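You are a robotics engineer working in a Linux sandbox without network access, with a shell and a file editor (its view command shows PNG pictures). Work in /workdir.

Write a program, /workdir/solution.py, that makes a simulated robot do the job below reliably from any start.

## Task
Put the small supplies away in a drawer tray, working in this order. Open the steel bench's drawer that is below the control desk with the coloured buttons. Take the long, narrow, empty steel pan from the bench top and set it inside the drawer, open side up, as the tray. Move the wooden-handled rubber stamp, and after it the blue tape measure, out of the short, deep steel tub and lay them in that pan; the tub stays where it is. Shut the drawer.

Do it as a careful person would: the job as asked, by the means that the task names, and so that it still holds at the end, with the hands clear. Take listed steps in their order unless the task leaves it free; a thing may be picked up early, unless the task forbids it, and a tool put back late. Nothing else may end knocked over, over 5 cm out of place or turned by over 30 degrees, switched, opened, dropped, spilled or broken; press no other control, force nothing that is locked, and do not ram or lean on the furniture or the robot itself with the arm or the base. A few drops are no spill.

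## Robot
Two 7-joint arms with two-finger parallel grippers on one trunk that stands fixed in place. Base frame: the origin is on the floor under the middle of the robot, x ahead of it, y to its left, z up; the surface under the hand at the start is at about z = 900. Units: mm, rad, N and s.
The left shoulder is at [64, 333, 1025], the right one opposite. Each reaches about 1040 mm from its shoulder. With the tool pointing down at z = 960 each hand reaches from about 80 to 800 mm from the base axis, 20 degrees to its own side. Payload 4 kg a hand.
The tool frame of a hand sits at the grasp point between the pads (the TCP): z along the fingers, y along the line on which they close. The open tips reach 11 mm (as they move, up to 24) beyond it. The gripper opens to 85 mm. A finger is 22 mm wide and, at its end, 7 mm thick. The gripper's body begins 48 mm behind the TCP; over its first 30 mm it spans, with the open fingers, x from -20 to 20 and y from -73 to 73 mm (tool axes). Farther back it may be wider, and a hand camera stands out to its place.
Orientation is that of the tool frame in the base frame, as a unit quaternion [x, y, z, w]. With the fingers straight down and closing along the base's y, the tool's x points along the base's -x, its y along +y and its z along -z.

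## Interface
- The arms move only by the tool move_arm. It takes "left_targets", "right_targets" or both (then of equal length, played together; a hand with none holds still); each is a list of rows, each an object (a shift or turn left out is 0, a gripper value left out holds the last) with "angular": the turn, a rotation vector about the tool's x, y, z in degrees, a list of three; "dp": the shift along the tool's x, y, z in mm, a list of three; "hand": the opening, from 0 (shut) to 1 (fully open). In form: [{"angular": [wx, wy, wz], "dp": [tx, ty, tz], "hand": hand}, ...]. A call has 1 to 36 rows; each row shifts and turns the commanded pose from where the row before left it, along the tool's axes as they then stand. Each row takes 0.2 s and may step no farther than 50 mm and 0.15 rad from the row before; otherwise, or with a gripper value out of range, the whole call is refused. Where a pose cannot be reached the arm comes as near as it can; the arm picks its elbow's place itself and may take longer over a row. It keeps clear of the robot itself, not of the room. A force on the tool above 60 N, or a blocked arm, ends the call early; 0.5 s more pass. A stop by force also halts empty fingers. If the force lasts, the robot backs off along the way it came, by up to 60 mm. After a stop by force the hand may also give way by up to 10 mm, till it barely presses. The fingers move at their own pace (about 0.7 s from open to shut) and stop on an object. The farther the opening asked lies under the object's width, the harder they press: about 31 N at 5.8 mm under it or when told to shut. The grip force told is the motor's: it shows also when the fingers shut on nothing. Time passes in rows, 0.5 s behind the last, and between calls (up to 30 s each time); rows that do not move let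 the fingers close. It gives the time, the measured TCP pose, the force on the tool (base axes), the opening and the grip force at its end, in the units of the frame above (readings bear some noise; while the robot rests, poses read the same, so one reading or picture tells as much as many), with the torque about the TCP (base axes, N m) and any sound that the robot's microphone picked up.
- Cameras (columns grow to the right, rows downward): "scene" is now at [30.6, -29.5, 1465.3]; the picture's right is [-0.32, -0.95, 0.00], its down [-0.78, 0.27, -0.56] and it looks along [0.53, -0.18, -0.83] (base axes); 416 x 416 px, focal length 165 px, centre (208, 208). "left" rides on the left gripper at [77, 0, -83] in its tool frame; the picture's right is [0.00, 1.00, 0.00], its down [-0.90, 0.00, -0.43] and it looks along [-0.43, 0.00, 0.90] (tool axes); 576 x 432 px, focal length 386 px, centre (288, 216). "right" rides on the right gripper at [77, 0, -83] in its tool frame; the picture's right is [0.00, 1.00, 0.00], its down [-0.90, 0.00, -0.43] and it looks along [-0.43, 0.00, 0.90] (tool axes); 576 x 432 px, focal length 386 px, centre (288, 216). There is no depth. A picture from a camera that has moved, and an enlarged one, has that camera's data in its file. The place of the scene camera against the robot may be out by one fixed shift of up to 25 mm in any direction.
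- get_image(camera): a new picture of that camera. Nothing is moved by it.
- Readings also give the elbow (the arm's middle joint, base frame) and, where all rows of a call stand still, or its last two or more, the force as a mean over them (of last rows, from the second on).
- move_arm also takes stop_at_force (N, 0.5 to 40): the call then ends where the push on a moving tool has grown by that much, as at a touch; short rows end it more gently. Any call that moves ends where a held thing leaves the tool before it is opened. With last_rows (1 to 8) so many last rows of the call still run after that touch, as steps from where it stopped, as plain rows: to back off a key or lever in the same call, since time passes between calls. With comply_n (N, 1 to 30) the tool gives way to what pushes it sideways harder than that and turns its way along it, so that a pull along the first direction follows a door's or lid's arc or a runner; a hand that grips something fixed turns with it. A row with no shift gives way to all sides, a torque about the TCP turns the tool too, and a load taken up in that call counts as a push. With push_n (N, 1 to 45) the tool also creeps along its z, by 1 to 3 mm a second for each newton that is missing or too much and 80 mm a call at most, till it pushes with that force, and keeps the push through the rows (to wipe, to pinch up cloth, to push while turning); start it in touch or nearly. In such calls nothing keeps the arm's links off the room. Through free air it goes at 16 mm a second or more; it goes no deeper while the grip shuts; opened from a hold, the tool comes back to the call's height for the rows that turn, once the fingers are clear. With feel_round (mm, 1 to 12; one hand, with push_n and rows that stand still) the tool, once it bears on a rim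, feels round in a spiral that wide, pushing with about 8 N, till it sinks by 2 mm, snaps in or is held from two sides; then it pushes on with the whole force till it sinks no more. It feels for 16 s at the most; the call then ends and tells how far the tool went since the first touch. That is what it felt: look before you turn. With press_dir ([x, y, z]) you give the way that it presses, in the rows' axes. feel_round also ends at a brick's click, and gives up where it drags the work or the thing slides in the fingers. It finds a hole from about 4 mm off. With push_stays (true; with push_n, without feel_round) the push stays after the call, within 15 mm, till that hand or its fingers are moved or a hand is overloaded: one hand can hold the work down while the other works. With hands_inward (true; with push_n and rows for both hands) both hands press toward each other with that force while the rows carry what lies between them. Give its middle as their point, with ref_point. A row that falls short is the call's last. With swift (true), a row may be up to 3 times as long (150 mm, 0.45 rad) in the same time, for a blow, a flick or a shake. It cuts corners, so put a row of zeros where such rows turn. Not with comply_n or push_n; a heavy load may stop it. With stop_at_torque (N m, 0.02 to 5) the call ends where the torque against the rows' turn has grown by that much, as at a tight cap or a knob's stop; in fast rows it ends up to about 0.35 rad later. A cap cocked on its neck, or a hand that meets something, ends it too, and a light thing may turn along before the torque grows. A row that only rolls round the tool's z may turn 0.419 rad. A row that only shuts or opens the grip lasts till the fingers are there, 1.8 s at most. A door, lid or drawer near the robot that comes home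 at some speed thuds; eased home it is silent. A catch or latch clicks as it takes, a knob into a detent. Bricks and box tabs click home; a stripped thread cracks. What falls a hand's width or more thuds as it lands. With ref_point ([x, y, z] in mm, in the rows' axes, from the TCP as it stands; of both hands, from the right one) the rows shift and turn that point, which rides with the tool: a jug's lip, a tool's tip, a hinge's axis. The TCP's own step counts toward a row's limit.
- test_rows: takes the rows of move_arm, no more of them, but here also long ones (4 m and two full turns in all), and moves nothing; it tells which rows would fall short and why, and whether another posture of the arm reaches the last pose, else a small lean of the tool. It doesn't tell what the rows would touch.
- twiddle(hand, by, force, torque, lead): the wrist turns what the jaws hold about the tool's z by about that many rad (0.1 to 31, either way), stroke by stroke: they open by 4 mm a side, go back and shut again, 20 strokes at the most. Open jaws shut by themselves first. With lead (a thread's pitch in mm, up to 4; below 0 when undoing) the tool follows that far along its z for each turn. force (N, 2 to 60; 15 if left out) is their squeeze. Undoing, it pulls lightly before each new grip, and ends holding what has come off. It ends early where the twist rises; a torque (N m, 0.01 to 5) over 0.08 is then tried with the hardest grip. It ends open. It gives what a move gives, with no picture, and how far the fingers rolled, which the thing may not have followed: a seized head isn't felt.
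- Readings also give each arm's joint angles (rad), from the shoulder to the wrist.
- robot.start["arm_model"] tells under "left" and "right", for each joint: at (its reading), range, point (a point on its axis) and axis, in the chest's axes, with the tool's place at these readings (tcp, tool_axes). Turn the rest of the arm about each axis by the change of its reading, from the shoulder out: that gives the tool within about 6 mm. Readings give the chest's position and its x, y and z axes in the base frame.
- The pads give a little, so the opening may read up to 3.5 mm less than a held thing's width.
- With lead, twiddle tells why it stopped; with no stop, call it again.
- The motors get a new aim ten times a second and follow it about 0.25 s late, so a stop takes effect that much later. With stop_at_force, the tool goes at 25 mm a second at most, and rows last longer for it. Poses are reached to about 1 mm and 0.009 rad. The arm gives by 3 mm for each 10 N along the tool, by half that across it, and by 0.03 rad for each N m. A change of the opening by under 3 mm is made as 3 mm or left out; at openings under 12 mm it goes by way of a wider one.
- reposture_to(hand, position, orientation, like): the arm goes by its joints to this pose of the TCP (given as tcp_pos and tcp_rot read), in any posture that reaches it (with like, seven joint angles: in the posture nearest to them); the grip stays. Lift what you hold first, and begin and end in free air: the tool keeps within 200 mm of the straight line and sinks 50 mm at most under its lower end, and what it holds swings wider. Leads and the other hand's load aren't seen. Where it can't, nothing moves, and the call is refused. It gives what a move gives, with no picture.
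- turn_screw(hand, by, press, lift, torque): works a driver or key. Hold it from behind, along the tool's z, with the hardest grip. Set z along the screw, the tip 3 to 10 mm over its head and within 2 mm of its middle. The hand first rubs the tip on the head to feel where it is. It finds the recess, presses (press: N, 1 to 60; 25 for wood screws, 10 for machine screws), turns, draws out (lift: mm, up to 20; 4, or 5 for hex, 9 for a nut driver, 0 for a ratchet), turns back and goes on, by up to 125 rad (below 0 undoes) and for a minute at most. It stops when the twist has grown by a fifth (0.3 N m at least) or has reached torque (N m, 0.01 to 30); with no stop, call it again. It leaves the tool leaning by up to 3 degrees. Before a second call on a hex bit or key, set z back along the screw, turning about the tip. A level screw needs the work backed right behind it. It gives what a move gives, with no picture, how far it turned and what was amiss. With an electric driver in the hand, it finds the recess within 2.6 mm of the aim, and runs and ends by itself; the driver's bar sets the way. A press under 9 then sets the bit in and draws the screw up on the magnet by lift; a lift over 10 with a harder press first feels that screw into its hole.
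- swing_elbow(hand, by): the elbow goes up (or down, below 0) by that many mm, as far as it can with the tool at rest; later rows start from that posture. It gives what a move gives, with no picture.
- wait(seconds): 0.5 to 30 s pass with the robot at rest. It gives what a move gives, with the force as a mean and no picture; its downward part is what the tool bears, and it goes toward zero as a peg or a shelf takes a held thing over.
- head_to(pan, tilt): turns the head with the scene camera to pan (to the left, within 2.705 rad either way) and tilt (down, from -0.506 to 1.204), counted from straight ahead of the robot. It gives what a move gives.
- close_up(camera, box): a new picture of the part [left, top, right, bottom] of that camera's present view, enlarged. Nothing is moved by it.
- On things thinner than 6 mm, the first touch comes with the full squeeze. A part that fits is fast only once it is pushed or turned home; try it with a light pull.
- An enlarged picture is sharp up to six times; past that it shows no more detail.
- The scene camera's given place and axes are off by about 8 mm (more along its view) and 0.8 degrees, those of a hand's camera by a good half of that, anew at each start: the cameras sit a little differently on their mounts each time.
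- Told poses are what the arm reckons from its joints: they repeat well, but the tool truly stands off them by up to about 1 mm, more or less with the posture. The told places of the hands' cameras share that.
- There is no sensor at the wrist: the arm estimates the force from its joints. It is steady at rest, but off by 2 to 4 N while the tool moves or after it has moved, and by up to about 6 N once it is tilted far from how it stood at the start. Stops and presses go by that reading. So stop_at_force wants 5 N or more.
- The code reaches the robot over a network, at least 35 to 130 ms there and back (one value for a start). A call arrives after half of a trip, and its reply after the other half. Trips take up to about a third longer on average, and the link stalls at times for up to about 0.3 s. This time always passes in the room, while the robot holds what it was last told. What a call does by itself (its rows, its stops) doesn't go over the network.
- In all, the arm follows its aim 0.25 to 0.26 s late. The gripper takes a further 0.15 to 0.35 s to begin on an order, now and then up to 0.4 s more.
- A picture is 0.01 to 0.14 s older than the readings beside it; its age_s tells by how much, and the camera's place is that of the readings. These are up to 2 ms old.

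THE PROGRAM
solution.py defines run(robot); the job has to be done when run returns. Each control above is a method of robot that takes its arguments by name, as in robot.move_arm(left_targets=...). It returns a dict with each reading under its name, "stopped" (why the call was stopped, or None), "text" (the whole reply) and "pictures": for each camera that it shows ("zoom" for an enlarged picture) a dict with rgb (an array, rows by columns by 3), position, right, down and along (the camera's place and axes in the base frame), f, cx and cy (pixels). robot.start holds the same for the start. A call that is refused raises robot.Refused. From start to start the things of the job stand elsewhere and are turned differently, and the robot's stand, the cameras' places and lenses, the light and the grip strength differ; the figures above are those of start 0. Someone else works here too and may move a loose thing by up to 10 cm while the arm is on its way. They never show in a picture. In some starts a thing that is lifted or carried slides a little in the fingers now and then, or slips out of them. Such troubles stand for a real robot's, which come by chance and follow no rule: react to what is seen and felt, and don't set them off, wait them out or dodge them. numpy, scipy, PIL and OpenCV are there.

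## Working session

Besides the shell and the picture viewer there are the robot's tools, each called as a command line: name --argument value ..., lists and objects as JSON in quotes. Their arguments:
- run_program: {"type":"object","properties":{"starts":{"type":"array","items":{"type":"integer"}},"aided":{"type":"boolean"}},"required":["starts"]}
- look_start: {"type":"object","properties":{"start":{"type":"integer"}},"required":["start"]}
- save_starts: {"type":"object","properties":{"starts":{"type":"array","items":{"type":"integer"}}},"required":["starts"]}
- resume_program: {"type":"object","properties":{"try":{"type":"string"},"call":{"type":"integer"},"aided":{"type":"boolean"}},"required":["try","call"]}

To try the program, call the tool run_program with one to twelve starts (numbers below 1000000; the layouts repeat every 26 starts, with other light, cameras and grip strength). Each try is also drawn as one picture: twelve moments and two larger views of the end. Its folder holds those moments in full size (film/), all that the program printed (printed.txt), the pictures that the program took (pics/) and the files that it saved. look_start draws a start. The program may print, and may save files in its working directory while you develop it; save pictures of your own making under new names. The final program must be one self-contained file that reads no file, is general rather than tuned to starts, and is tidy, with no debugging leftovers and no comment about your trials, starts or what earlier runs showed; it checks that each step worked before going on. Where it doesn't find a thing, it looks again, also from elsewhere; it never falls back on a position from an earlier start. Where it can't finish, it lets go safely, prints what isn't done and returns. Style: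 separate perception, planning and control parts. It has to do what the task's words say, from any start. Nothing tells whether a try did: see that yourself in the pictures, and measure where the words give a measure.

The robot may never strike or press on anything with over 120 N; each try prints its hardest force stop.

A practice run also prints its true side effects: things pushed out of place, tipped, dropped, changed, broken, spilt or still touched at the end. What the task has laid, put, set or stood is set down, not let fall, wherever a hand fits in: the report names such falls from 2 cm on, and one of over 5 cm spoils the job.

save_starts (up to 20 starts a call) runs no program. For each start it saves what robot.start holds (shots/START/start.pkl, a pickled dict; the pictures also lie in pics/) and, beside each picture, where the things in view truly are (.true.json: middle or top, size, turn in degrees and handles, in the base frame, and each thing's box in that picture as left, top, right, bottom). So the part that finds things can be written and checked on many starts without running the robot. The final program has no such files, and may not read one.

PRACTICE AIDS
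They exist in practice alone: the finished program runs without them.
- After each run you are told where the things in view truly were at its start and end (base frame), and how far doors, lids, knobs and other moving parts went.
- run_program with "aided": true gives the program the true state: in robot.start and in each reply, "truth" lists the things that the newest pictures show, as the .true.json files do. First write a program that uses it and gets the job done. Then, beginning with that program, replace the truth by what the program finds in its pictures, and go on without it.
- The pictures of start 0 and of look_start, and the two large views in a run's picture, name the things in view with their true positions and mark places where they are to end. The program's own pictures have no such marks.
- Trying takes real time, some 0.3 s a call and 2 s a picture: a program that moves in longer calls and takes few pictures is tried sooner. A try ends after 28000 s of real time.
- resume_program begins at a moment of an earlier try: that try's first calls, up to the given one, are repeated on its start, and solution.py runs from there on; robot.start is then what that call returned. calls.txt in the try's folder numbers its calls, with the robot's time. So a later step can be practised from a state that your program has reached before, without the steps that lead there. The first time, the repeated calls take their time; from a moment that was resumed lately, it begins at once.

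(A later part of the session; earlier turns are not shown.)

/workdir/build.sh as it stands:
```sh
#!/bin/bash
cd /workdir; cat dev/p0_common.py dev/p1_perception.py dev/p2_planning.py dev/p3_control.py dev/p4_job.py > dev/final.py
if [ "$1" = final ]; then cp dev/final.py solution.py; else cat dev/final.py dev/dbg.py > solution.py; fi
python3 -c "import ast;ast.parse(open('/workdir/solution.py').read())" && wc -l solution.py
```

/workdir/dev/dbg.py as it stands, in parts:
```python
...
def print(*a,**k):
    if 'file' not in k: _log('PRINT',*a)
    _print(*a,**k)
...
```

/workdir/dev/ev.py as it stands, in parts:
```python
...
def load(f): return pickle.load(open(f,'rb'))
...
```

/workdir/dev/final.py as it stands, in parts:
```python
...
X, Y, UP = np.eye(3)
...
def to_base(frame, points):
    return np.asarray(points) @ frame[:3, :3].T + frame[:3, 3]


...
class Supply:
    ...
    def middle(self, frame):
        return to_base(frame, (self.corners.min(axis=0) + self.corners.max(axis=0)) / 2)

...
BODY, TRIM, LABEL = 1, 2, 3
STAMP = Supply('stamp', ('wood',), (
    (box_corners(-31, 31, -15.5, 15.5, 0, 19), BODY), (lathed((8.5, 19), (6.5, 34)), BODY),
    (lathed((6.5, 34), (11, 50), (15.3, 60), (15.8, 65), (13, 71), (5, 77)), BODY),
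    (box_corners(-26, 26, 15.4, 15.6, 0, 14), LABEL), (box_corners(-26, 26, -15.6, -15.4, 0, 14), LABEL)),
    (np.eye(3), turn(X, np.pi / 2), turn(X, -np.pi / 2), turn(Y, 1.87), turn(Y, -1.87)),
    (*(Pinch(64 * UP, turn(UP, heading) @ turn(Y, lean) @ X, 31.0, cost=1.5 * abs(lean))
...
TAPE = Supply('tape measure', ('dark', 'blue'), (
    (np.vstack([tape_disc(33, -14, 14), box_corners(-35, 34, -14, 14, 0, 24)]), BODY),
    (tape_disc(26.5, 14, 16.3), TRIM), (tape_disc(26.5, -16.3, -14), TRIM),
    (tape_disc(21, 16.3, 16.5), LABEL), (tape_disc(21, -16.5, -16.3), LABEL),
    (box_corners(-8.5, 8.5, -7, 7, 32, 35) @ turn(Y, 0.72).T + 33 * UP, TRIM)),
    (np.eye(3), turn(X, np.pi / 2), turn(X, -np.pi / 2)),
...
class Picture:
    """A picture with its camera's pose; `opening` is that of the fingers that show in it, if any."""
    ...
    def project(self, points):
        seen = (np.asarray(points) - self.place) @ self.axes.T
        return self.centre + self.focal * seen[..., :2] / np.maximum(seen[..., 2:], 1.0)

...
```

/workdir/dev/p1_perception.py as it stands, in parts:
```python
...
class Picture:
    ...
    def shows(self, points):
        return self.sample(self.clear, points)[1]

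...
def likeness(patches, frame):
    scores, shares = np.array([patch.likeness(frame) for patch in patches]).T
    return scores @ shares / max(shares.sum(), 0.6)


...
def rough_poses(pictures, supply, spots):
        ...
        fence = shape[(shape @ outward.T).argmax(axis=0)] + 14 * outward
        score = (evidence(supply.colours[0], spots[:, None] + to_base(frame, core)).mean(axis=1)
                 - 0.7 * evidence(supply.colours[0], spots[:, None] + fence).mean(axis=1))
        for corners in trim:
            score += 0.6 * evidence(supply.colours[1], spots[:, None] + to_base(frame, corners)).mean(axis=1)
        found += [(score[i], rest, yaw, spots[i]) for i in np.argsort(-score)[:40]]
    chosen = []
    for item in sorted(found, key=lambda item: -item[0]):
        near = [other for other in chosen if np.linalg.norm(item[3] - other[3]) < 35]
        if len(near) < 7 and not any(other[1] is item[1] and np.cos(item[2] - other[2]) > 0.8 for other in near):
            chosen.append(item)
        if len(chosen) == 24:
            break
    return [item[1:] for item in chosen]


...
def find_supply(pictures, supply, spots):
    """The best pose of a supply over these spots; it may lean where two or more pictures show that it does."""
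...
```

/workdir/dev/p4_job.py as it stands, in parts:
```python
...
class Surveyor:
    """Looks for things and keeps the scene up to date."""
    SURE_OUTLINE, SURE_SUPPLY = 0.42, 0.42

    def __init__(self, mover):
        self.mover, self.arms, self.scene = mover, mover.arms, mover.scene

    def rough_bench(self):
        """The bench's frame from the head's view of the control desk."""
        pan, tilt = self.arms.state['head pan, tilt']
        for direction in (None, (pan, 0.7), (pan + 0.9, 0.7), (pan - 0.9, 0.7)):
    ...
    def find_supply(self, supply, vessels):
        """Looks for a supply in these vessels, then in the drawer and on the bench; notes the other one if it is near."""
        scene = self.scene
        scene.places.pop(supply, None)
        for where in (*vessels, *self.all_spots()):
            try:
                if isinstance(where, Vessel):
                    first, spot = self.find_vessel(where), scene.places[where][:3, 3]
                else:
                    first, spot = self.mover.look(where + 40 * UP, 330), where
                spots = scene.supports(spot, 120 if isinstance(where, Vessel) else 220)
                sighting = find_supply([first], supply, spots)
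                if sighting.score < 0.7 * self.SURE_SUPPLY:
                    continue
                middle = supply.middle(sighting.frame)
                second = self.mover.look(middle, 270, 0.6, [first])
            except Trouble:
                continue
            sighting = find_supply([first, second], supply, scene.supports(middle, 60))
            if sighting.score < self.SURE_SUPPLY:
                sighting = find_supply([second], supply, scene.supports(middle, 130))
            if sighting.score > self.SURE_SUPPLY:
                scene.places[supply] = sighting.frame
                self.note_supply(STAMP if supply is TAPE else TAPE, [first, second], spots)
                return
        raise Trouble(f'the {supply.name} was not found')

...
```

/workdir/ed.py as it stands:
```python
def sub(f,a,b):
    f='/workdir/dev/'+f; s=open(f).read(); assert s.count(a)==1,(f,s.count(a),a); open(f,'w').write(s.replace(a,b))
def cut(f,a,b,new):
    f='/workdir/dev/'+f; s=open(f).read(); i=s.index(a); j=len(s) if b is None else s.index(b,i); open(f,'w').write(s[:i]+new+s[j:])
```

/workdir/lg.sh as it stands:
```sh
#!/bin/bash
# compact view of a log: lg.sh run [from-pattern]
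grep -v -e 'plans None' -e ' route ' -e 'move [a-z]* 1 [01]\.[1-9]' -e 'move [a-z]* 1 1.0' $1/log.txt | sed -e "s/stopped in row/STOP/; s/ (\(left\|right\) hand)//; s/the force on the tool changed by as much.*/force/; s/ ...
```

```bash
cd /workdir && cat dev/ev.py | head -40; cat > t8.py <<'EOF'
import sys,glob,pickle,time,numpy as np,cv2
exec(open('dev/final.py').read())
def pic(run,n):
    d=pickle.load(open(f'{run}/p{n:02d}.pkl','rb')); rgb=cv2.imread(f'{run}/p{n:02d}.jpg')[...,::-1]
    p=Picture(dict(rgb=rgb,f=d['f'],cx=d['centre'][0]+.5,cy=d['centre'][1]+.5),d['place'],d['axes'])
    p.clear=np.unpackbits(d['clear'])[:rgb.shape[0]*rgb.shape[1]].reshape(rgb.shape[:2]); p.truth=d['truth']; return p
def draw(p,sup,frame,half=70):
    im=p.rgb.copy()
    for c,k in sup.parts:
        h=cv2.convexHull((p.project(to_base(frame,c))*8).astype(np.int32)); cv2.polylines(im,[h],True,(255,0,0) if k==BODY else (0,255,0),1,cv2.LINE_AA,3)
    m=p.project(sup.middle(frame)); M=np.array([[2,0,half*2-2*m[0]],[0,2,half*2-2*m[1]]],float)
    return cv2.warpAffine(im,M,(half*4,half*4))
def mont(ims,cols,out):
    while len(ims)%cols: ims.append(0*ims[0])
    cv2.imwrite(out,np.vstack([np.hstack(ims[i:i+cols]) for i in range(0,len(ims),cols)])[...,::-1])
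SUP={'stamp':(STAMP,'rubber stamp'),'tape measure':(TAPE,'tape measure')}
if __name__=='__main__':
    ims=[]
    for run,key in (('017_start18',[18,19]),('017_start16',[17,18]),('017_start13',[20,21]),('017_start11',[19]),('017_start12',[20]),('017_start6',[21,22])):
        run='runs/'+run
        for c in pickle.load(open(run+'/fits.pkl','rb')):
            if c[0]=='tape measure' and c[1]==key:
                for n in (key*2)[:2]: ims.append(draw(pic(run,n),TAPE,c[3]))
    mont(ims,4,'v/a.png')
EOF
python3 t8.py
```

```text
import pickle,glob,json,sys,time
for f in ('p0_common','p1_perception'): exec(open(f'/workdir/dev/{f}.py').read())
sys.path.insert(0,'/workdir'); from mont import mont
def load(f): return pickle.load(open(f,'rb'))
def truths(s):
    T={}
    for k in range(s%26,32,26):
        for f in glob.glob(f'/workdir/shots/{k}/pics/*.true.json'):
            for t in json.load(open(f))['things']: T[t['name']]=t
    return T
def bench_true(s):
    d=truths(s)['stationery drawer']; n=unit(d['axis']); return upright(*d['handles'][0][:2],0,np.arctan2(n[1],n[0])-np.pi/2)
def handpic(shot,state,side,mount):
    told=np.array([shot['right'],shot['down'],shot['along']]); tool=pose(Rotation.from_matrix(told.T@CAMERA_AXES).as_matrix(),state[side+'_tcp_pos'])
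    return Picture(shot,to_base(tool,mount[0]),mount[1]@tool[:3,:3].T,tool,state[side+'_gripper_width'])
def err(a,b,per=2*np.pi):
    return np.round([*to_local(b,a[:3,3])[:2],np.degrees((yaw_of(a)-yaw_of(b)+per/2)%per-per/2)],1)
def topview(p,frame,z,ra,rb,res,lines=(),edges=False):
    A,B=np.meshgrid(np.arange(*ra,res),np.arange(*rb,res)); uv=p.project(to_base(frame,np.stack([A,B,A*0+z],-1))).astype(np.float32)
    im=cv2.remap(p.rgb[...,::-1],uv[...,0],uv[...,1],cv2.INTER_LINEAR)
    if edges:
        q=to_local(frame,p.on_level(p.edges[0],z+frame[2,3]))
        for (x,y,_),w in zip(q,p.edges[2]):
            i,j=int(round((x-ra[0])/res)),int(round((y-rb[0])/res))
            if 0<=i<im.shape[1] and 0<=j<im.shape[0]: im[j,i]=(0,int(255*min(w,1)),255-int(255*min(w,1)))
    for l in lines:
        for x,y,_ in resample(l,6)[0]: cv2.circle(im,(int(round((x-ra[0])/res)),int(round((y-rb[0])/res))),1,(255,0,255),-1)
    return im
def draw(p,frame,lines,im=None,col=(255,0,255)):
    im=p.rgb[...,::-1].copy() if im is None else im
    for l in lines:
        for q in p.project(to_base(frame,resample(l,5)[0])): cv2.circle(im,tuple(int(round(v)) for v in np.clip(q,-1e4,1e4)),1,col,-1)
    return im
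def drawsup(p,sup,frame,im=None,col=(0,255,0)):
    im=p.rgb[...,::-1].copy() if im is None else im
    for c,k in sup.parts:
        if k!=LABEL: cv2.polylines(im,[cv2.convexHull(np.clip(p.project(to_base(frame,c))*8,-1e5,1e5).astype(np.int32))],True,col,1,cv2.LINE_AA,3)
    return im
def crop(p,im,spot,mm=90,px=230):
    z=(spot-p.place)@p.axes[2]/p.focal*px/(2*mm); o=px/2-z*p.project(spot)
```

View /workdir/v/a.png

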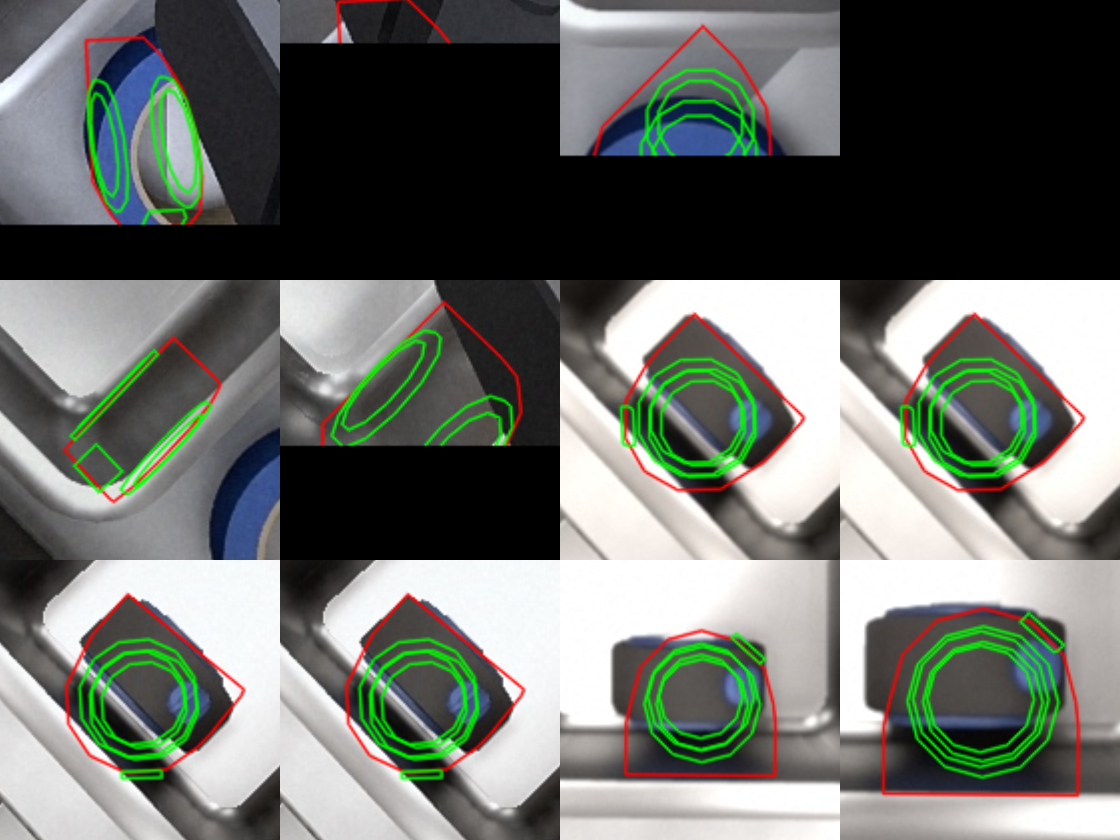

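```bash
cd /workdir && cat > t9.py <<'EOF'
import sys; exec(open('t8.py').read().split("if __name__")[0])
from multiprocessing import Pool
def one(a):
    run,i=a; c=pickle.load(open(run+'/fits.pkl','rb'))[i]; sup,nm=SUP[c[0]]
    pics=[pic(run,n) for n in c[1]]; T=pics[-1].truth.get(nm); t=time.process_time()
    r=find_supply(pics,sup,c[2].astype(float))
    there=T is not None and np.linalg.norm(c[2]+35*UP-T['centre'],axis=1).min()<30 and pics[0].shows(np.array(T['centre']))
    e=np.linalg.norm(sup.middle(r.frame)-T['centre']) if T else 999
    return run[5:],c[0][:4],c[1],bool(there),round(e,1),round(r.score,2),round(c[4],2),time.process_time()-t
jobs=[]
for pat in sys.argv[1:]:
  for run in sorted(glob.glob(f'runs/{pat}*')):
    try: F=pickle.load(open(run+'/fits.pkl','rb'))
    except Exception: continue
    jobs+=[(run,i) for i,c in enumerate(F) if c[0] in SUP]
cv2.setNumThreads(1)
with Pool(2) as p: R=p.map(one,jobs,4)
print(len(R),'mean time',np.mean([r[-1] for r in R]))
for k in('stam','tape'):
    good=[r for r in R if r[1]==k and r[3] and r[4]<6]; print(k,'good',len(good),'scores',np.percentile([r[5] for r in good],[0,2,10,50]))
    print('  missed',[r[:1]+r[2:3]+r[4:7] for r in R if r[1]==k and r[3] and r[4]>=6])
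    print('  phantoms',sorted([(r[5],r[0],r[2],r[4]) for r in R if r[1]==k and not r[3] and r[4]>=6])[::-1][:5])
EOF
python3 - <<'EOF'
from ed import *
f='dev/p1_perception.py'
sub(f,"return scores @ shares / max(shares.sum(), 0.6)","return scores @ shares / max(shares.sum(), 0.6 * len(patches))")
sub(f,"""        near = [other for other in chosen if np.linalg.norm(item[3] - other[3]) < 35]
        if len(near) < 7 and not any(other[1] is item[1] and np.cos(item[2] - other[2]) > 0.8 for other in near):
            chosen.append(item)
        if len(chosen) == 24:
            break
""","""        like = [other for other in chosen if other[1] is item[1]]
        near = [other for other in like if np.linalg.norm(item[3] - other[3]) < 35]
        if len(like) < 45 / len(supply.rests) and len(near) < 5 and not any(
                np.cos(item[2] - other[2]) > 0.8 and np.linalg.norm(item[3] - other[3]) < 13 for other in near):
            chosen.append(item)
""")
EOF
./build.sh; time OMP_NUM_THREADS=1 python3 t9.py 017 013 | sed 's/np.float64//g'
```

```text
1874 solution.py
205 mean time 0.8201599751560973
stam good 84 scores [0.6    0.6132 0.633  0.68  ]
  missed []
  phantoms [((0.24), '017_start14', [20, 21], (169.1)), ((0.23), '017_start15', [23, 24], (168.7)), (0.0, '017_start7', [19, 20], (937.3)), (0.0, '017_start6', [25, 26], (845.0)), (0.0, '017_start6', [21, 22], (845.0))]
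tape good 89 scores [0.55   0.5876 0.6    0.7   ]
  missed [('017_start12', [20], (22.0), (0.48), (0.49)), ('017_start13', [22], (23.6), (0.46), (0.72)), ('017_start14', [20, 21], (19.9), (0.42), (0.65)), ('017_start17', [21], (22.8), (0.46), (0.46)), ('017_start4', [20, 21], (19.5), (0.44), (0.71)), ('017_start6', [25], (25.1), (0.52), (0.64)), ('013_start10', [18], (21.4), (0.45), (0.71))]
  phantoms [((0.45), '017_start7', [17, 18], (447.2)), ((0.44), '017_start13', [20, 21], (452.6)), ((0.43), '017_start16', [17, 18], (431.4)), ((0.41), '017_start4', [18, 19], (433.1)), ((0.41), '017_start18', [18, 19], (445.4))]Traceback (most recent call last):
  File "<stdin>", line 3, in <module>
  File "/workdir/ed.py", line 2, in sub
    f='/workdir/dev/'+f; s=open(f).read(); assert s.count(a)==1,(f,s.count(a),a); open(f,'w').write(s.replace(a,b))
                           ~~~~^^^
FileNotFoundError: [Errno 2] No such file or directory: '/workdir/dev/dev/p1_perception.py'

real	1m26.355s
user	2m41.334s
sys	0m8.288s
```

```bash
cd /workdir && python3 - <<'EOF'
from ed import *
f='p1_perception.py'
sub(f,"return scores @ shares / max(shares.sum(), 0.6)","return scores @ shares / max(shares.sum(), 0.6 * len(patches))")
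sub(f,"""        near = [other for other in chosen if np.linalg.norm(item[3] - other[3]) < 35]
        if len(near) < 7 and not any(other[1] is item[1] and np.cos(item[2] - other[2]) > 0.8 for other in near):
            chosen.append(item)
        if len(chosen) == 24:
            break
""","""        like = [other for other in chosen if other[1] is item[1]]
        near = [other for other in like if np.linalg.norm(item[3] - other[3]) < 35]
        if len(like) < 45 / len(supply.rests) and len(near) < 7 and not any(
                np.cos(item[2] - other[2]) > 0.8 and np.linalg.norm(item[3] - other[3]) < 13 for other in near):
            chosen.append(item)
""")
EOF
./build.sh; time OMP_NUM_THREADS=1 python3 t9.py 017 013 | sed 's/np.float64//g'
```

```text
1874 solution.py
205 mean time 1.3328191744585374
stam good 84 scores [0.6    0.6066 0.633  0.68  ]
  missed []
  phantoms [((0.25), '017_start15', [23, 24], (184.7)), ((0.24), '017_start14', [20, 21], (169.1)), (0.0, '017_start7', [19, 20], (937.3)), (0.0, '017_start6', [25, 26], (845.0)), (0.0, '017_start6', [21, 22], (845.0))]
tape good 96 scores [0.58 0.59 0.6  0.7 ]
  missed []
  phantoms [((0.4), '017_start18', [18, 19], (422.6)), ((0.38), '017_start6', [19, 20], (478.7)), ((0.38), '017_start2', [18, 19], (449.8)), ((0.37), '017_start17', [19, 20], (387.7)), ((0.37), '017_start11', [17, 18], (466.5))]
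real	2m20.168s
user	4m14.488s
sys	0m20.191s
```

```bash
cd /workdir && python3 - <<'EOF'
from ed import *
sub('p4_job.py',"SURE_OUTLINE, SURE_SUPPLY = 0.42, 0.42","SURE_OUTLINE, SURE_SUPPLY = 0.42, 0.48")
sub('p4_job.py',"if sighting.score < 0.7 * self.SURE_SUPPLY:","if sighting.score < 0.6 * self.SURE_SUPPLY:")
EOF
./build.sh
```

```text
1874 solution.py
```

run_program --starts '[19,21,22,23,24,25,26,27,29,30,31,34]' --aided true

```text
start 19: the program ran to its end; ended at 346 s after 164 calls; force stops 0; side effects: none; picture: runs/018_start19/film.png
truly, at the start (base frame, mm): stationery drawer middle [662.0, -209.0, 771.0], slid to 0.0 (shut 0.0, open 380.0); small steel pan middle [564.0, -358.0, 932.0], turned 61.0 degrees; rubber stamp middle [803.0, -67.0, 943.0], turned -135.0 degrees; small pan top [564.0, -358.0, 904.0], turned 61.0 degrees; tape measure middle [753.0, -17.0, 937.0], turned -135.0 degrees; front flap of the packing case middle [504.0, -582.0, 1141.0], turned to 100.0 degrees (shut 0.0, open 125.0); scrap tub middle [778.0, -42.0, 940.0], turned -135.0 degrees
truly, at the end (base frame, mm): stationery drawer middle [662.0, -209.0, 771.0], slid to -0.0 (shut 0.0, open 380.0); small steel pan middle [702.0, -148.0, 767.0], turned -135.0 degrees; rubber stamp middle [744.0, -106.0, 778.0], turned -144.0 degrees; tape measure middle [665.0, -186.0, 772.0], turned -134.0 degrees; front flap of the packing case middle [504.0, -582.0, 1141.0], turned to 100.0 degrees (shut 0.0, open 125.0); right flap of the packing case middle [504.0, -818.0, 1137.0], turned to 100.0 degrees (shut 0.0, open 125.0)
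truly, parts that move: stationery drawer slides from 0 (shut) to 380 (open) mm: 0 at the start, 0 to 282.6 on the way, -0 at the end; front flap of the packing case turns from 0 (shut) to 125 (open) degrees: 100 at the start, 100 to 100 on the way, 100 at the end; left flap of the packing case turns from 0 (shut) to 125 (open) degrees: 100 at the start, 100 to 100 on the way, 100 at the end; right flap of the packing case turns from 0 (shut) to 125 (open) degrees: 100 at the start, 100 to 100 on the way, 100 at the end; emergency stop slides from 0 (shut) to 9 (open) mm: 0 at the start, 0 to 0 on the way, 0 at the end; count zero button slides from 0 (shut) to 5 (open) mm: -0 at the start, -0 to -0 on the way, -0 at the end; jog button slides from 0 (shut) to 5 (open) mm: -0 at the start, -0 to -0 on the way, -0 at the end; mode switch turns from 0 (shut) to 100 (open) degrees: -0 at the start, -0 to -0 on the way, -0 at the end
Trying again, as the tape measure slipped out.
wall 547s cpu 54s pics 33

start 21: the program ran to its end; ended at 293 s after 139 calls; force stops 0; side effects: none; picture: runs/018_start21/film.png
truly, at the start (base frame, mm): stationery drawer middle [697.0, -245.0, 771.0], slid to 0.0 (shut 0.0, open 380.0); small steel pan middle [488.0, -434.0, 932.0], turned 139.0 degrees; rubber stamp middle [838.0, -102.0, 943.0], turned -135.0 degrees; small pan top [488.0, -434.0, 904.0], turned 139.0 degrees; tape measure middle [788.0, -53.0, 937.0], turned -135.0 degrees; front flap of the packing case middle [540.0, -617.0, 1141.0], turned to 100.0 degrees (shut 0.0, open 125.0); scrap tub middle [813.0, -78.0, 940.0], turned -135.0 degrees
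truly, at the end (base frame, mm): stationery drawer middle [697.0, -245.0, 771.0], slid to -0.0 (shut 0.0, open 380.0); small steel pan middle [741.0, -180.0, 767.0], turned -135.0 degrees; rubber stamp middle [779.0, -140.0, 778.0], turned -144.0 degrees; tape measure middle [703.0, -217.0, 772.0], turned -135.0 degrees; front flap of the packing case middle [540.0, -617.0, 1141.0], turned to 100.0 degrees (shut 0.0, open 125.0)
truly, parts that move: stationery drawer slides from 0 (shut) to 380 (open) mm: 0 at the start, 0 to 330.6 on the way, -0 at the end; front flap of the packing case turns from 0 (shut) to 125 (open) degrees: 100 at the start, 100 to 100 on the way, 100 at the end; right flap of the packing case turns from 0 (shut) to 125 (open) degrees: 100 at the start, 100 to 100 on the way, 100 at the end; reset button slides from 0 (shut) to 5 (open) mm: -0 at the start, -0 to -0 on the way, -0 at the end; left flap of the packing case turns from 0 (shut) to 125 (open) degrees: 100 at the start, 100 to 100 on the way, 100 at the end; emergency stop slides from 0 (shut) to 9 (open) mm: 0 at the start, 0 to 0 on the way, 0 at the end; count zero button slides from 0 (shut) to 5 (open) mm: -0 at the start, -0 to -0 on the way, -0 at the end; jog button slides from 0 (shut) to 5 (open) mm: -0 at the start, -0 to -0 on the way, -0 at the end
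wall 498s cpu 46s pics 27

start 22: the program ran to its end; ended at 336 s after 160 calls; force stops 0; side effects: none; picture: runs/018_start22/film.png
truly, at the start (base frame, mm): stationery drawer middle [662.0, -209.0, 771.0], slid to 0.0 (shut 0.0, open 380.0); small steel pan middle [567.0, -225.0, 932.0], turned -48.0 degrees; rubber stamp middle [803.0, -67.0, 943.0], turned -135.0 degrees; small pan top [567.0, -225.0, 904.0], turned -48.0 degrees; tape measure middle [753.0, -17.0, 937.0], turned -135.0 degrees; front flap of the packing case middle [504.0, -582.0, 1141.0], turned to 100.0 degrees (shut 0.0, open 125.0)
truly, at the end (base frame, mm): stationery drawer middle [662.0, -209.0, 771.0], slid to -0.0 (shut 0.0, open 380.0); small steel pan middle [698.0, -151.0, 767.0], turned 45.0 degrees; rubber stamp middle [739.0, -111.0, 778.0], turned -135.0 degrees; tape measure middle [659.0, -191.0, 772.0], turned -135.0 degrees; front flap of the packing case middle [504.0, -582.0, 1141.0], turned to 100.0 degrees (shut 0.0, open 125.0); right flap of the packing case middle [504.0, -818.0, 1137.0], turned to 100.0 degrees (shut 0.0, open 125.0)
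truly, parts that move: stationery drawer slides from 0 (shut) to 380 (open) mm: 0 at the start, 0 to 279.4 on the way, -0 at the end; front flap of the packing case turns from 0 (shut) to 125 (open) degrees: 100 at the start, 100 to 100 on the way, 100 at the end; left flap of the packing case turns from 0 (shut) to 125 (open) degrees: 100 at the start, 100 to 100 on the way, 100 at the end; right flap of the packing case turns from 0 (shut) to 125 (open) degrees: 100 at the start, 100 to 100 on the way, 100 at the end; reset button slides from 0 (shut) to 5 (open) mm: -0 at the start, -0 to -0 on the way, -0 at the end; jog button slides from 0 (shut) to 5 (open) mm: -0 at the start, -0 to -0 on the way, -0 at the end; stop button slides from 0 (shut) to 5 (open) mm: -0 at the start, -0 to -0 on the way, -0 at the end; count zero button slides from 0 (shut) to 5 (open) mm: -0 at the start, -0 to -0 on the way, -0 at the end
Trying again, as the pan is not where it was.
wall 527s cpu 49s pics 31

start 23: the program ran to its end; ended at 288 s after 141 calls; force stops 0; side effects: none; picture: runs/018_start23/film.png
truly, at the start (base frame, mm): stationery drawer middle [662.0, -280.0, 771.0], slid to 0.0 (shut 0.0, open 380.0); small steel pan middle [603.0, -319.0, 932.0], turned 118.0 degrees; rubber stamp middle [803.0, -138.0, 943.0], turned -135.0 degrees; small pan top [603.0, -319.0, 904.0], turned 118.0 degrees; tape measure middle [753.0, -88.0, 937.0], turned -135.0 degrees; front flap of the packing case middle [504.0, -652.0, 1141.0], turned to 100.0 degrees (shut 0.0, open 125.0); scrap tub middle [778.0, -113.0, 940.0], turned -135.0 degrees
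truly, at the end (base frame, mm): stationery drawer middle [662.0, -280.0, 771.0], slid to 0.0 (shut 0.0, open 380.0); small steel pan middle [705.0, -214.0, 767.0], turned -135.0 degrees; rubber stamp middle [746.0, -174.0, 778.0], turned -134.0 degrees; tape measure middle [670.0, -251.0, 772.0], turned -135.0 degrees; front flap of the packing case middle [504.0, -652.0, 1141.0], turned to 100.0 degrees (shut 0.0, open 125.0)
truly, parts that move: stationery drawer slides from 0 (shut) to 380 (open) mm: 0 at the start, 0 to 279.6 on the way, 0 at the end; front flap of the packing case turns from 0 (shut) to 125 (open) degrees: 100 at the start, 100 to 100 on the way, 100 at the end; reset button slides from 0 (shut) to 5 (open) mm: -0 at the start, -0 to -0 on the way, -0 at the end; jog button slides from 0 (shut) to 5 (open) mm: -0 at the start, -0 to -0 on the way, -0 at the end; stop button slides from 0 (shut) to 5 (open) mm: -0 at the start, -0 to -0 on the way, -0 at the end; left flap of the packing case turns from 0 (shut) to 125 (open) degrees: 100 at the start, 100 to 100 on the way, 100 at the end; emergency stop slides from 0 (shut) to 9 (open) mm: 0 at the start, 0 to 0 on the way, 0 at the end; count zero button slides from 0 (shut) to 5 (open) mm: -0 at the start, -0 to -0 on the way, -0 at the end
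wall 480s cpu 46s pics 28

start 24: the program ran to its end; ended at 292 s after 142 calls; force stops 0; side effects: none; picture: runs/018_start24/film.png
truly, at the start (base frame, mm): stationery drawer middle [697.0, -315.0, 771.0], slid to 0.0 (shut 0.0, open 380.0); small steel pan middle [410.0, -518.0, 932.0], turned -166.0 degrees; rubber stamp middle [838.0, -173.0, 943.0], turned -135.0 degrees; small pan top [410.0, -518.0, 904.0], turned -166.0 degrees
truly, at the end (base frame, mm): stationery drawer middle [697.0, -315.0, 771.0], slid to -0.0 (shut 0.0, open 380.0); small steel pan middle [741.0, -251.0, 767.0], turned -135.0 degrees; rubber stamp middle [781.0, -212.0, 778.0], turned -130.0 degrees; tape measure middle [704.0, -288.0, 772.0], turned -135.0 degrees; front flap of the packing case middle [540.0, -688.0, 1141.0], turned to 100.0 degrees (shut 0.0, open 125.0)
truly, parts that move: stationery drawer slides from 0 (shut) to 380 (open) mm: 0 at the start, 0 to 332 on the way, -0 at the end; front flap of the packing case turns from 0 (shut) to 125 (open) degrees: 100 at the start, 100 to 100 on the way, 100 at the end; reset button slides from 0 (shut) to 5 (open) mm: -0 at the start, -0 to -0 on the way, -0 at the end; jog button slides from 0 (shut) to 5 (open) mm: -0 at the start, -0 to -0 on the way, -0 at the end; left flap of the packing case turns from 0 (shut) to 125 (open) degrees: 100 at the start, 100 to 100 on the way, 100 at the end; emergency stop slides from 0 (shut) to 9 (open) mm: 0 at the start, 0 to 0 on the way, 0 at the end; count zero button slides from 0 (shut) to 5 (open) mm: -0 at the start, -0 to -0 on the way, -0 at the end; right flap of the packing case turns from 0 (shut) to 125 (open) degrees: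 100 at the start, 100 to 100 on the way, 100 at the end
wall 470s cpu 44s pics 27

start 25: the program ran to its end; ended at 302 s after 149 calls; force stops 0; side effects: none; picture: runs/018_start25/film.png
truly, at the start (base frame, mm): stationery drawer middle [697.0, -315.0, 771.0], slid to 0.0 (shut 0.0, open 380.0); small steel pan middle [414.0, -518.0, 932.0], turned 148.0 degrees; rubber stamp middle [838.0, -173.0, 943.0], turned -135.0 degrees; small pan top [414.0, -518.0, 904.0], turned 148.0 degrees; tape measure middle [788.0, -123.0, 937.0], turned -135.0 degrees; front flap of the packing case middle [540.0, -688.0, 1141.0], turned to 100.0 degrees (shut 0.0, open 125.0)
truly, at the end (base frame, mm): stationery drawer middle [697.0, -315.0, 771.0], slid to -0.0 (shut 0.0, open 380.0); small steel pan middle [742.0, -249.0, 767.0], turned -135.0 degrees; rubber stamp middle [784.0, -209.0, 778.0], turned -135.0 degrees; tape measure middle [705.0, -286.0, 772.0], turned -135.0 degrees; front flap of the packing case middle [540.0, -688.0, 1141.0], turned to 100.0 degrees (shut 0.0, open 125.0)
truly, parts that move: stationery drawer slides from 0 (shut) to 380 (open) mm: 0 at the start, 0 to 329.3 on the way, -0 at the end; front flap of the packing case turns from 0 (shut) to 125 (open) degrees: 100 at the start, 100 to 100 on the way, 100 at the end; reset button slides from 0 (shut) to 5 (open) mm: -0 at the start, -0 to -0 on the way, -0 at the end; stop button slides from 0 (shut) to 5 (open) mm: -0 at the start, -0 to -0 on the way, -0 at the end; jog button slides from 0 (shut) to 5 (open) mm: -0 at the start, -0 to -0 on the way, -0 at the end; left flap of the packing case turns from 0 (shut) to 125 (open) degrees: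 100 at the start, 100 to 100 on the way, 100 at the end; emergency stop slides from 0 (shut) to 9 (open) mm: 0 at the start, 0 to 0 on the way, 0 at the end; count zero button slides from 0 (shut) to 5 (open) mm: -0 at the start, -0 to -0 on the way, -0 at the end
Trying again, as the pan is not where it was.
wall 510s cpu 48s pics 30

start 26: the program ran to its end; ended at 292 s after 143 calls; force stops 0; side effects: none; picture: runs/018_start26/film.png
truly, at the start (base frame, mm): stationery drawer middle [733.0, -280.0, 771.0], slid to 0.0 (shut 0.0, open 380.0); small steel pan middle [605.0, -406.0, 932.0], turned 62.0 degrees; rubber stamp middle [873.0, -138.0, 943.0], turned -135.0 degrees; small pan top [605.0, -406.0, 904.0], turned 62.0 degrees; tape measure middle [824.0, -88.0, 937.0], turned -135.0 degrees
truly, at the end (base frame, mm): stationery drawer middle [733.0, -280.0, 771.0], slid to -0.0 (shut 0.0, open 380.0); small steel pan middle [838.0, -276.0, 767.0], turned 45.0 degrees; rubber stamp middle [880.0, -235.0, 778.0], turned -132.0 degrees; tape measure middle [802.0, -310.0, 772.0], turned -135.0 degrees; front flap of the packing case middle [575.0, -652.0, 1141.0], turned to 100.0 degrees (shut 0.0, open 125.0)
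truly, parts that move: stationery drawer slides from 0 (shut) to 380 (open) mm: 0 at the start, 0 to 335 on the way, -0 at the end; front flap of the packing case turns from 0 (shut) to 125 (open) degrees: 100 at the start, 100 to 100 on the way, 100 at the end; reset button slides from 0 (shut) to 5 (open) mm: -0 at the start, -0 to -0 on the way, -0 at the end; jog button slides from 0 (shut) to 5 (open) mm: -0 at the start, -0 to -0 on the way, -0 at the end; left flap of the packing case turns from 0 (shut) to 125 (open) degrees: 100 at the start, 100 to 100 on the way, 100 at the end; emergency stop slides from 0 (shut) to 9 (open) mm: 0 at the start, 0 to 0 on the way, 0 at the end; stop button slides from 0 (shut) to 5 (open) mm: -0 at the start, -0 to -0 on the way, -0 at the end; start button slides from 0 (shut) to 5 (open) mm: -0 at the start, -0 to -0 on the way, -0 at the end
wall 463s cpu 42s pics 28

start 27: the program ran to its end; ended at 301 s after 146 calls; force stops 0; side effects: none; picture: runs/018_start27/film.png
truly, at the start (base frame, mm): stationery drawer middle [662.0, -280.0, 771.0], slid to 0.0 (shut 0.0, open 380.0); small steel pan middle [500.0, -340.0, 932.0], turned -122.0 degrees; rubber stamp middle [803.0, -138.0, 943.0], turned -135.0 degrees; small pan top [500.0, -340.0, 904.0], turned -122.0 degrees; tape measure middle [753.0, -88.0, 937.0], turned -135.0 degrees; front flap of the packing case middle [504.0, -653.0, 1141.0], turned to 100.0 degrees (shut 0.0, open 125.0); scrap tub middle [778.0, -113.0, 940.0], turned -135.0 degrees
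truly, at the end (base frame, mm): stationery drawer middle [662.0, -280.0, 771.0], slid to -0.0 (shut 0.0, open 380.0); small steel pan middle [714.0, -208.0, 767.0], turned -135.0 degrees; rubber stamp middle [752.0, -169.0, 778.0], turned -134.0 degrees; tape measure middle [678.0, -246.0, 772.0], turned -135.0 degrees; front flap of the packing case middle [504.0, -653.0, 1141.0], turned to 100.0 degrees (shut 0.0, open 125.0)
truly, parts that move: stationery drawer slides from 0 (shut) to 380 (open) mm: 0 at the start, 0 to 282.2 on the way, -0 at the end; front flap of the packing case turns from 0 (shut) to 125 (open) degrees: 100 at the start, 100 to 100 on the way, 100 at the end; reset button slides from 0 (shut) to 5 (open) mm: -0 at the start, -0 to -0 on the way, -0 at the end; left flap of the packing case turns from 0 (shut) to 125 (open) degrees: 100 at the start, 100 to 100 on the way, 100 at the end; emergency stop slides from 0 (shut) to 9 (open) mm: 0 at the start, 0 to 0 on the way, 0 at the end; stop button slides from 0 (shut) to 5 (open) mm: -0 at the start, -0 to -0 on the way, -0 at the end; start button slides from 0 (shut) to 5 (open) mm: -0 at the start, -0 to -0 on the way, -0 at the end; jog button slides from 0 (shut) to 5 (open) mm: -0 at the start, -0 to -0 on the way, -0 at the end
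wall 487s cpu 46s pics 28

start 29: the program ran to its end; ended at 292 s after 149 calls; force stops 0; side effects: none; picture: runs/018_start29/film.png
truly, at the start (base frame, mm): stationery drawer middle [662.0, -280.0, 771.0], slid to 0.0 (shut 0.0, open 380.0); small steel pan middle [458.0, -386.0, 932.0], turned -139.0 degrees; rubber stamp middle [803.0, -138.0, 943.0], turned -135.0 degrees; small pan top [458.0, -386.0, 904.0], turned -139.0 degrees; tape measure middle [753.0, -88.0, 937.0], turned -135.0 degrees; front flap of the packing case middle [504.0, -653.0, 1141.0], turned to 100.0 degrees (shut 0.0, open 125.0); scrap tub middle [778.0, -113.0, 940.0], turned -135.0 degrees
truly, at the end (base frame, mm): stationery drawer middle [662.0, -280.0, 771.0], slid to -0.0 (shut 0.0, open 380.0); small steel pan middle [710.0, -212.0, 767.0], turned -135.0 degrees; rubber stamp middle [748.0, -172.0, 778.0], turned -126.0 degrees; tape measure middle [673.0, -249.0, 772.0], turned -134.0 degrees; front flap of the packing case middle [504.0, -653.0, 1141.0], turned to 100.0 degrees (shut 0.0, open 125.0)
truly, parts that move: stationery drawer slides from 0 (shut) to 380 (open) mm: 0 at the start, 0 to 279.5 on the way, -0 at the end; front flap of the packing case turns from 0 (shut) to 125 (open) degrees: 100 at the start, 100 to 100 on the way, 100 at the end; left flap of the packing case turns from 0 (shut) to 125 (open) degrees: 100 at the start, 100 to 100 on the way, 100 at the end; reset button slides from 0 (shut) to 5 (open) mm: -0 at the start, -0 to -0 on the way, -0 at the end; stop button slides from 0 (shut) to 5 (open) mm: -0 at the start, -0 to -0 on the way, -0 at the end; jog button slides from 0 (shut) to 5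 (open) mm: -0 at the start, -0 to -0 on the way, -0 at the end; start button slides from 0 (shut) to 5 (open) mm: -0 at the start, -0 to -0 on the way, -0 at the end; count zero button slides from 0 (shut) to 5 (open) mm: -0 at the start, -0 to -0 on the way, -0 at the end
Trying again, as the pan is not where it was.
wall 469s cpu 48s pics 30

start 30: the program ran to its end; ended at 295 s after 138 calls; force stops 0; side effects: none; picture: runs/018_start30/film.png
truly, at the start (base frame, mm): stationery drawer middle [697.0, -245.0, 771.0], slid to 0.0 (shut 0.0, open 380.0); small steel pan middle [598.0, -358.0, 932.0], turned -152.0 degrees; rubber stamp middle [838.0, -102.0, 943.0], turned -135.0 degrees; small pan top [598.0, -358.0, 904.0], turned -152.0 degrees; tape measure middle [788.0, -53.0, 937.0], turned -135.0 degrees; front flap of the packing case middle [540.0, -617.0, 1141.0], turned to 100.0 degrees (shut 0.0, open 125.0)
truly, at the end (base frame, mm): stationery drawer middle [697.0, -245.0, 771.0], slid to -0.0 (shut 0.0, open 380.0); small steel pan middle [742.0, -180.0, 767.0], turned -135.0 degrees; rubber stamp middle [780.0, -141.0, 778.0], turned -135.0 degrees; tape measure middle [705.0, -216.0, 772.0], turned -135.0 degrees; front flap of the packing case middle [540.0, -617.0, 1141.0], turned to 100.0 degrees (shut 0.0, open 125.0)
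truly, parts that move: stationery drawer slides from 0 (shut) to 380 (open) mm: 0 at the start, 0 to 331.9 on the way, -0 at the end; front flap of the packing case turns from 0 (shut) to 125 (open) degrees: 100 at the start, 100 to 100 on the way, 100 at the end; left flap of the packing case turns from 0 (shut) to 125 (open) degrees: 100 at the start, 100 to 100 on the way, 100 at the end; right flap of the packing case turns from 0 (shut) to 125 (open) degrees: 100 at the start, 100 to 100 on the way, 100 at the end; reset button slides from 0 (shut) to 5 (open) mm: -0 at the start, -0 to -0 on the way, -0 at the end; emergency stop slides from 0 (shut) to 9 (open) mm: 0 at the start, 0 to 0 on the way, 0 at the end; count zero button slides from 0 (shut) to 5 (open) mm: -0 at the start, -0 to -0 on the way, -0 at the end; jog button slides from 0 (shut) to 5 (open) mm: -0 at the start, -0 to -0 on the way, -0 at the end
wall 476s cpu 46s pics 27

start 31: the program ran to its end; ended at 322 s after 150 calls; force stops 0; side effects: none; picture: runs/018_start31/film.png
truly, at the start (base frame, mm): stationery drawer middle [627.0, -245.0, 771.0], slid to 0.0 (shut 0.0, open 380.0); small steel pan middle [687.0, -361.0, 932.0], turned -64.0 degrees; rubber stamp middle [767.0, -102.0, 943.0], turned -135.0 degrees; small pan top [687.0, -361.0, 904.0], turned -64.0 degrees; tape measure middle [718.0, -53.0, 937.0], turned -135.0 degrees; front flap of the packing case middle [469.0, -617.0, 1141.0], turned to 100.0 degrees (shut 0.0, open 125.0); scrap tub middle [742.0, -78.0, 940.0], turned -135.0 degrees
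truly, at the end (base frame, mm): stationery drawer middle [627.0, -245.0, 771.0], slid to -0.0 (shut 0.0, open 380.0); small steel pan middle [654.0, -175.0, 767.0], turned 45.0 degrees; rubber stamp middle [695.0, -132.0, 778.0], turned -134.0 degrees; tape measure middle [617.0, -213.0, 772.0], turned -135.0 degrees; front flap of the packing case middle [469.0, -617.0, 1141.0], turned to 100.0 degrees (shut 0.0, open 125.0); right flap of the packing case middle [469.0, -854.0, 1137.0], turned to 100.0 degrees (shut 0.0, open 125.0)
truly, parts that move: stationery drawer slides from 0 (shut) to 380 (open) mm: 0 at the start, 0 to 230.2 on the way, -0 at the end; front flap of the packing case turns from 0 (shut) to 125 (open) degrees: 100 at the start, 100 to 100 on the way, 100 at the end; right flap of the packing case turns from 0 (shut) to 125 (open) degrees: 100 at the start, 100 to 100 on the way, 100 at the end; left flap of the packing case turns from 0 (shut) to 125 (open) degrees: 100 at the start, 100 to 100 on the way, 100 at the end; reset button slides from 0 (shut) to 5 (open) mm: -0 at the start, -0 to -0 on the way, -0 at the end; stop button slides from 0 (shut) to 5 (open) mm: -0 at the start, -0 to -0 on the way, -0 at the end; emergency stop slides from 0 (shut) to 9 (open) mm: 0 at the start, 0 to 0 on the way, 0 at the end; count zero button slides from 0 (shut) to 5 (open) mm: -0 at the start, -0 to -0 on the way, -0 at the end
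wall 493s cpu 46s pics 27

start 34: the program ran to its end; ended at 290 s after 140 calls; force stops 0; side effects: none; picture: runs/018_start34/film.png
truly, at the start (base frame, mm): stationery drawer middle [697.0, -245.0, 771.0], slid to 0.0 (shut 0.0, open 380.0); small steel pan middle [715.0, -327.0, 932.0], turned 155.0 degrees; rubber stamp middle [838.0, -102.0, 943.0], turned -135.0 degrees; small pan top [715.0, -327.0, 904.0], turned 155.0 degrees; tape measure middle [788.0, -53.0, 937.0], turned -135.0 degrees
truly, at the end (base frame, mm): stationery drawer middle [697.0, -245.0, 771.0], slid to -0.0 (shut 0.0, open 380.0); small steel pan middle [732.0, -260.0, 767.0], turned -135.0 degrees; rubber stamp middle [772.0, -220.0, 778.0], turned -132.0 degrees; tape measure middle [695.0, -298.0, 772.0], turned 135.0 degrees; front flap of the packing case middle [540.0, -617.0, 1141.0], turned to 100.0 degrees (shut 0.0, open 125.0)
truly, parts that move: stationery drawer slides from 0 (shut) to 380 (open) mm: 0 at the start, 0 to 331.5 on the way, -0 at the end; front flap of the packing case turns from 0 (shut) to 125 (open) degrees: 100 at the start, 100 to 100 on the way, 100 at the end; left flap of the packing case turns from 0 (shut) to 125 (open) degrees: 100 at the start, 100 to 100 on the way, 100 at the end; emergency stop slides from 0 (shut) to 9 (open) mm: 0 at the start, 0 to 0 on the way, 0 at the end; count zero button slides from 0 (shut) to 5 (open) mm: -0 at the start, -0 to -0 on the way, -0 at the end; jog button slides from 0 (shut) to 5 (open) mm: -0 at the start, -0 to -0 on the way, -0 at the end; reset button slides from 0 (shut) to 5 (open) mm: -0 at the start, -0 to -0 on the way, -0 at the end; mode switch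 turns from 0 (shut) to 100 (open) degrees: -0 at the start, -0 to -0 on the way, -0 at the end
wall 506s cpu 47s pics 28
```

```bash
cd /workdir && cp solution.py dev/good_018.py && ./lg.sh runs/018_start19 190 | grep -n -A42 'plans tape' | head -75
```

```text
59:[ 190.4 #91] plans tape measure 1800 39 left cost 4.42 (1.46) grip [751.0, -16.0, 954.0] tilt 26 w 70.0 end [462.0, 17.0, 789.0] gap 3.2 3.6s
60-[ 213.0 #100] follow tape measure [22] score 0.63 [-1.0, -1.0, 0.0] err [-0.9, -1.2, 0.0] yaw -1.4 tilt 0/1
61-[ 216.2 #101]   move left 2  {sf: 9} tcp [734.3, 0.8, 1003.4] F [-1.4, -0.9, -0.3] w 85.1  
62-[ 216.2 #102] follow tape measure [23] score 0.62 [-0.0, 0.0, 0.0] err [0.1, -0.2, 0.0] yaw -1.4 tilt 0/1
63-[ 219.2 #103]   move left 2  {sf: 9} tcp [751.4, -15.7, 954.4] F [-0.8, -1.1, 0.8] w 85.1  
64-[ 220.9 #104]   move left 1 0.0 tcp [751.3, -15.6, 954.1] F [-0.9, -0.5, 0.1] w 69.7 g 31.5  
65-[ 222.8 #105]   move left 8  tcp [747.1, -16.3, 1009.9] F [-0.6, -0.8, -1.4] w 18.8 STOP 6: the held thing left the tool; the commanded pose is now the  
66-[ 223.8 #106]   move left 2  tcp [746.6, -16.1, 1042.8] F [-1.2, -1.5, -0.3] w 0.0  
67-[ 223.8 #106] PRINT Trying again, as the tape measure slipped out.
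68-[ 224.8 #107]   move left 1 0.0 tcp [746.9, -16.2, 1043.3] F [-0.2, 0.4, -0.1] w 0.0 g 25.6  
69-[ 231.2 #111] outline pan [24] score 0.88 [500.0, 52.3, 735.0] err [-2.0, 0.3, -0.5] yaw 0.2 tilt 0/0 1.2s
70-[ 237.1 #114] outline tub [25] score 0.89 [775.5, -41.0, 900.0] err [-1.5, 1.0, 0.0] yaw 0.2 tilt 0/0 0.9s
71-[ 237.1 #114] find tape measure [25] score 0.69 [754.5, -11.0, 937.0] err [-1.5, 1.0, 0.0] yaw 0.0 tilt 0/1 0.9s
72-[ 240.5 #116] find tape measure [25, 26] score 0.65 [755.5, -11.0, 937.0] err [-0.5, 1.0, 0.0] yaw -0.4 tilt 0/1 1.9s
73-[ 240.5 #116] find stamp [25, 26] score 0.00 [0.0, 0.0, 38.5] err [-544.0, -93.0, -739.5] yaw -36.0 tilt 0/0 0.0s
74:[ 240.5 #116] plans tape measure 1548 38 left cost 5.11 (2.71) grip [767.0, -20.0, 950.0] tilt 26 w 70.0 end [473.0, 5.0, 785.0] gap 2.0 3.1s
75-[ 247.1 #119] follow tape measure [27] score 0.62 [0.0, -1.0, 0.0] err [-0.5, 0.0, 0.0] yaw 2.5 tilt 0/1
76-[ 249.6 #120]   move left 2  {sf: 9} tcp [748.4, -5.8, 1000.2] F [-0.6, -1.6, 0.2] w 85.1  
77-[ 249.6 #121] follow tape measure [28] score 0.63 [0.5, -0.0, 0.0] err [0.0, 1.0, 0.0] yaw -0.4 tilt 0/1
78-[ 252.6 #122]   move left 2  {sf: 9} tcp [767.1, -20.6, 951.0] F [-1.2, -1.1, 0.7] w 85.1  
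79-[ 254.3 #123]   move left 1 0.0 tcp [766.9, -19.8, 949.1] F [-0.7, -1.6, -0.4] w 71.7 g 32.1  
80-[ 256.5 #124]   move left 8  tcp [762.0, -20.3, 1040.1] F [0.8, -0.1, -2.4] w 71.7  
81-[ 258.1 #125]   move left 5  tcp [668.4, -11.7, 1036.4] F [-2.2, -1.3, -0.5] w 71.7  
82-[ 259.7 #126]   move left 5  tcp [571.2, -3.2, 1037.0] F [1.0, -0.8, -2.6] w 71.7  
83-[ 261.3 #127]   move left 5  tcp [474.0, 4.9, 1036.7] F [0.2, 0.1, -2.3] w 71.7  
84-[ 261.3 #128] outline pan [29] score 0.69 [499.8, 52.3, 735.0] err [-2.2, 0.3, -0.5] yaw 0.3 tilt 0/0 0.4s
85-[ 273.0 #129]   move left 9  {sf: 7} tcp [474.0, 4.0, 784.4] F [-1.1, 0.6, -2.7] w 71.7 STOP 9: force
86-[ 276.5 #131]   move left 8  tcp [458.2, 19.4, 875.0] F [1.9, -1.0, -1.2] w 84.8  
87-[ 278.8 #133] outline pan [30] score 0.91 [500.0, 52.3, 735.0] err [-2.0, 0.3, 0.5] yaw 0.1 tilt 0/0 1.3s
88-[ 278.8 #133] find tape measure [30] score 0.70 [463.5, 14.3, 772.0] err [-1.5, 1.3, 0.0] yaw -1.6 tilt 0/1 0.9s
89-[ 285.0 #136] find tape measure [30, 31] score 0.70 [464.0, 14.3, 772.0] err [-1.0, 1.3, 0.0] yaw -0.6 tilt 0/1 1.7s
90-[ 285.0 #136] find stamp [30, 31] score 0.71 [541.5, 93.3, 777.5] err [-2.5, 0.3, -0.5] yaw -0.0 tilt 0/0 1.5s
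91-[ 285.0 #136] plans drawer 360 22 right cost 2.77 (0.70) grip [325.0, 124.0, 793.0] tilt 45 w 12.0 end [527.0, -77.0, 793.0] gap 10.2 0.7s
92-[ 310.3 #146]   move right 3  {sf: 12} tcp [326.0, 123.2, 792.7] F [-1.5, 1.0, -0.7] w 33.9  
93-[ 311.5 #147]   move right 1 0.0 tcp [325.1, 124.0, 792.3] F [-3.6, 2.2, -0.9] w 11.5 g 32.0  
94-[ 315.7 #148]   move right 18  {'comply_n': 8} tcp [502.2, -53.4, 791.9] F [-18.7, 7.5, 0.5] w 11.5  
95-[ 317.7 #149]   move right 7  tcp [519.6, -70.7, 792.0] F [-19.1, 9.6, -0.2] w 11.5  
96-[ 320.1 #150]   move right 9  tcp [525.4, -76.3, 791.9] F [-20.9, 11.4, -1.2] w 11.5  
97-[ 321.7 #151]   move right 5  tcp [525.4, -76.4, 791.9] F [-25.6, 13.1, -0.4] w 11.5  
98-[ 323.3 #152]   move right 5  tcp [525.5, -76.4, 791.8] F [-29.6, 14.7, 1.8] w 11.5  
99-[ 325.0 #153]   move right 5  tcp [526.4, -76.6, 790.8] F [-29.8, 14.8, 3.0] w 11.5  
100-[ 326.6 #154]   move right 5  tcp [527.8, -77.3, 789.4] F [-30.1, 16.1, 4.4] w 11.5  
101-[ 327.6 #155]   move right 2  tcp [527.8, -77.3, 789.4] F [-23.0, 17.4, 1.0] w 11.5  
102-[ 331.0 #157]   move right 5  tcp [499.4, -83.9, 839.8] F [-1.0, 1.7, -0.7] w 31.9  
103-[ 337.8 #161] outline handle [32] score 0.84 [525.5, -74.0, 0.0] err [-1.0, 2.5] yaw 0.63 now -0.0 0.1s
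104-[ 342.7 #163]   reposture right [-0.384, -0.019, 0.11, 1.562, 0.187, 1.534, -0.389] None
```

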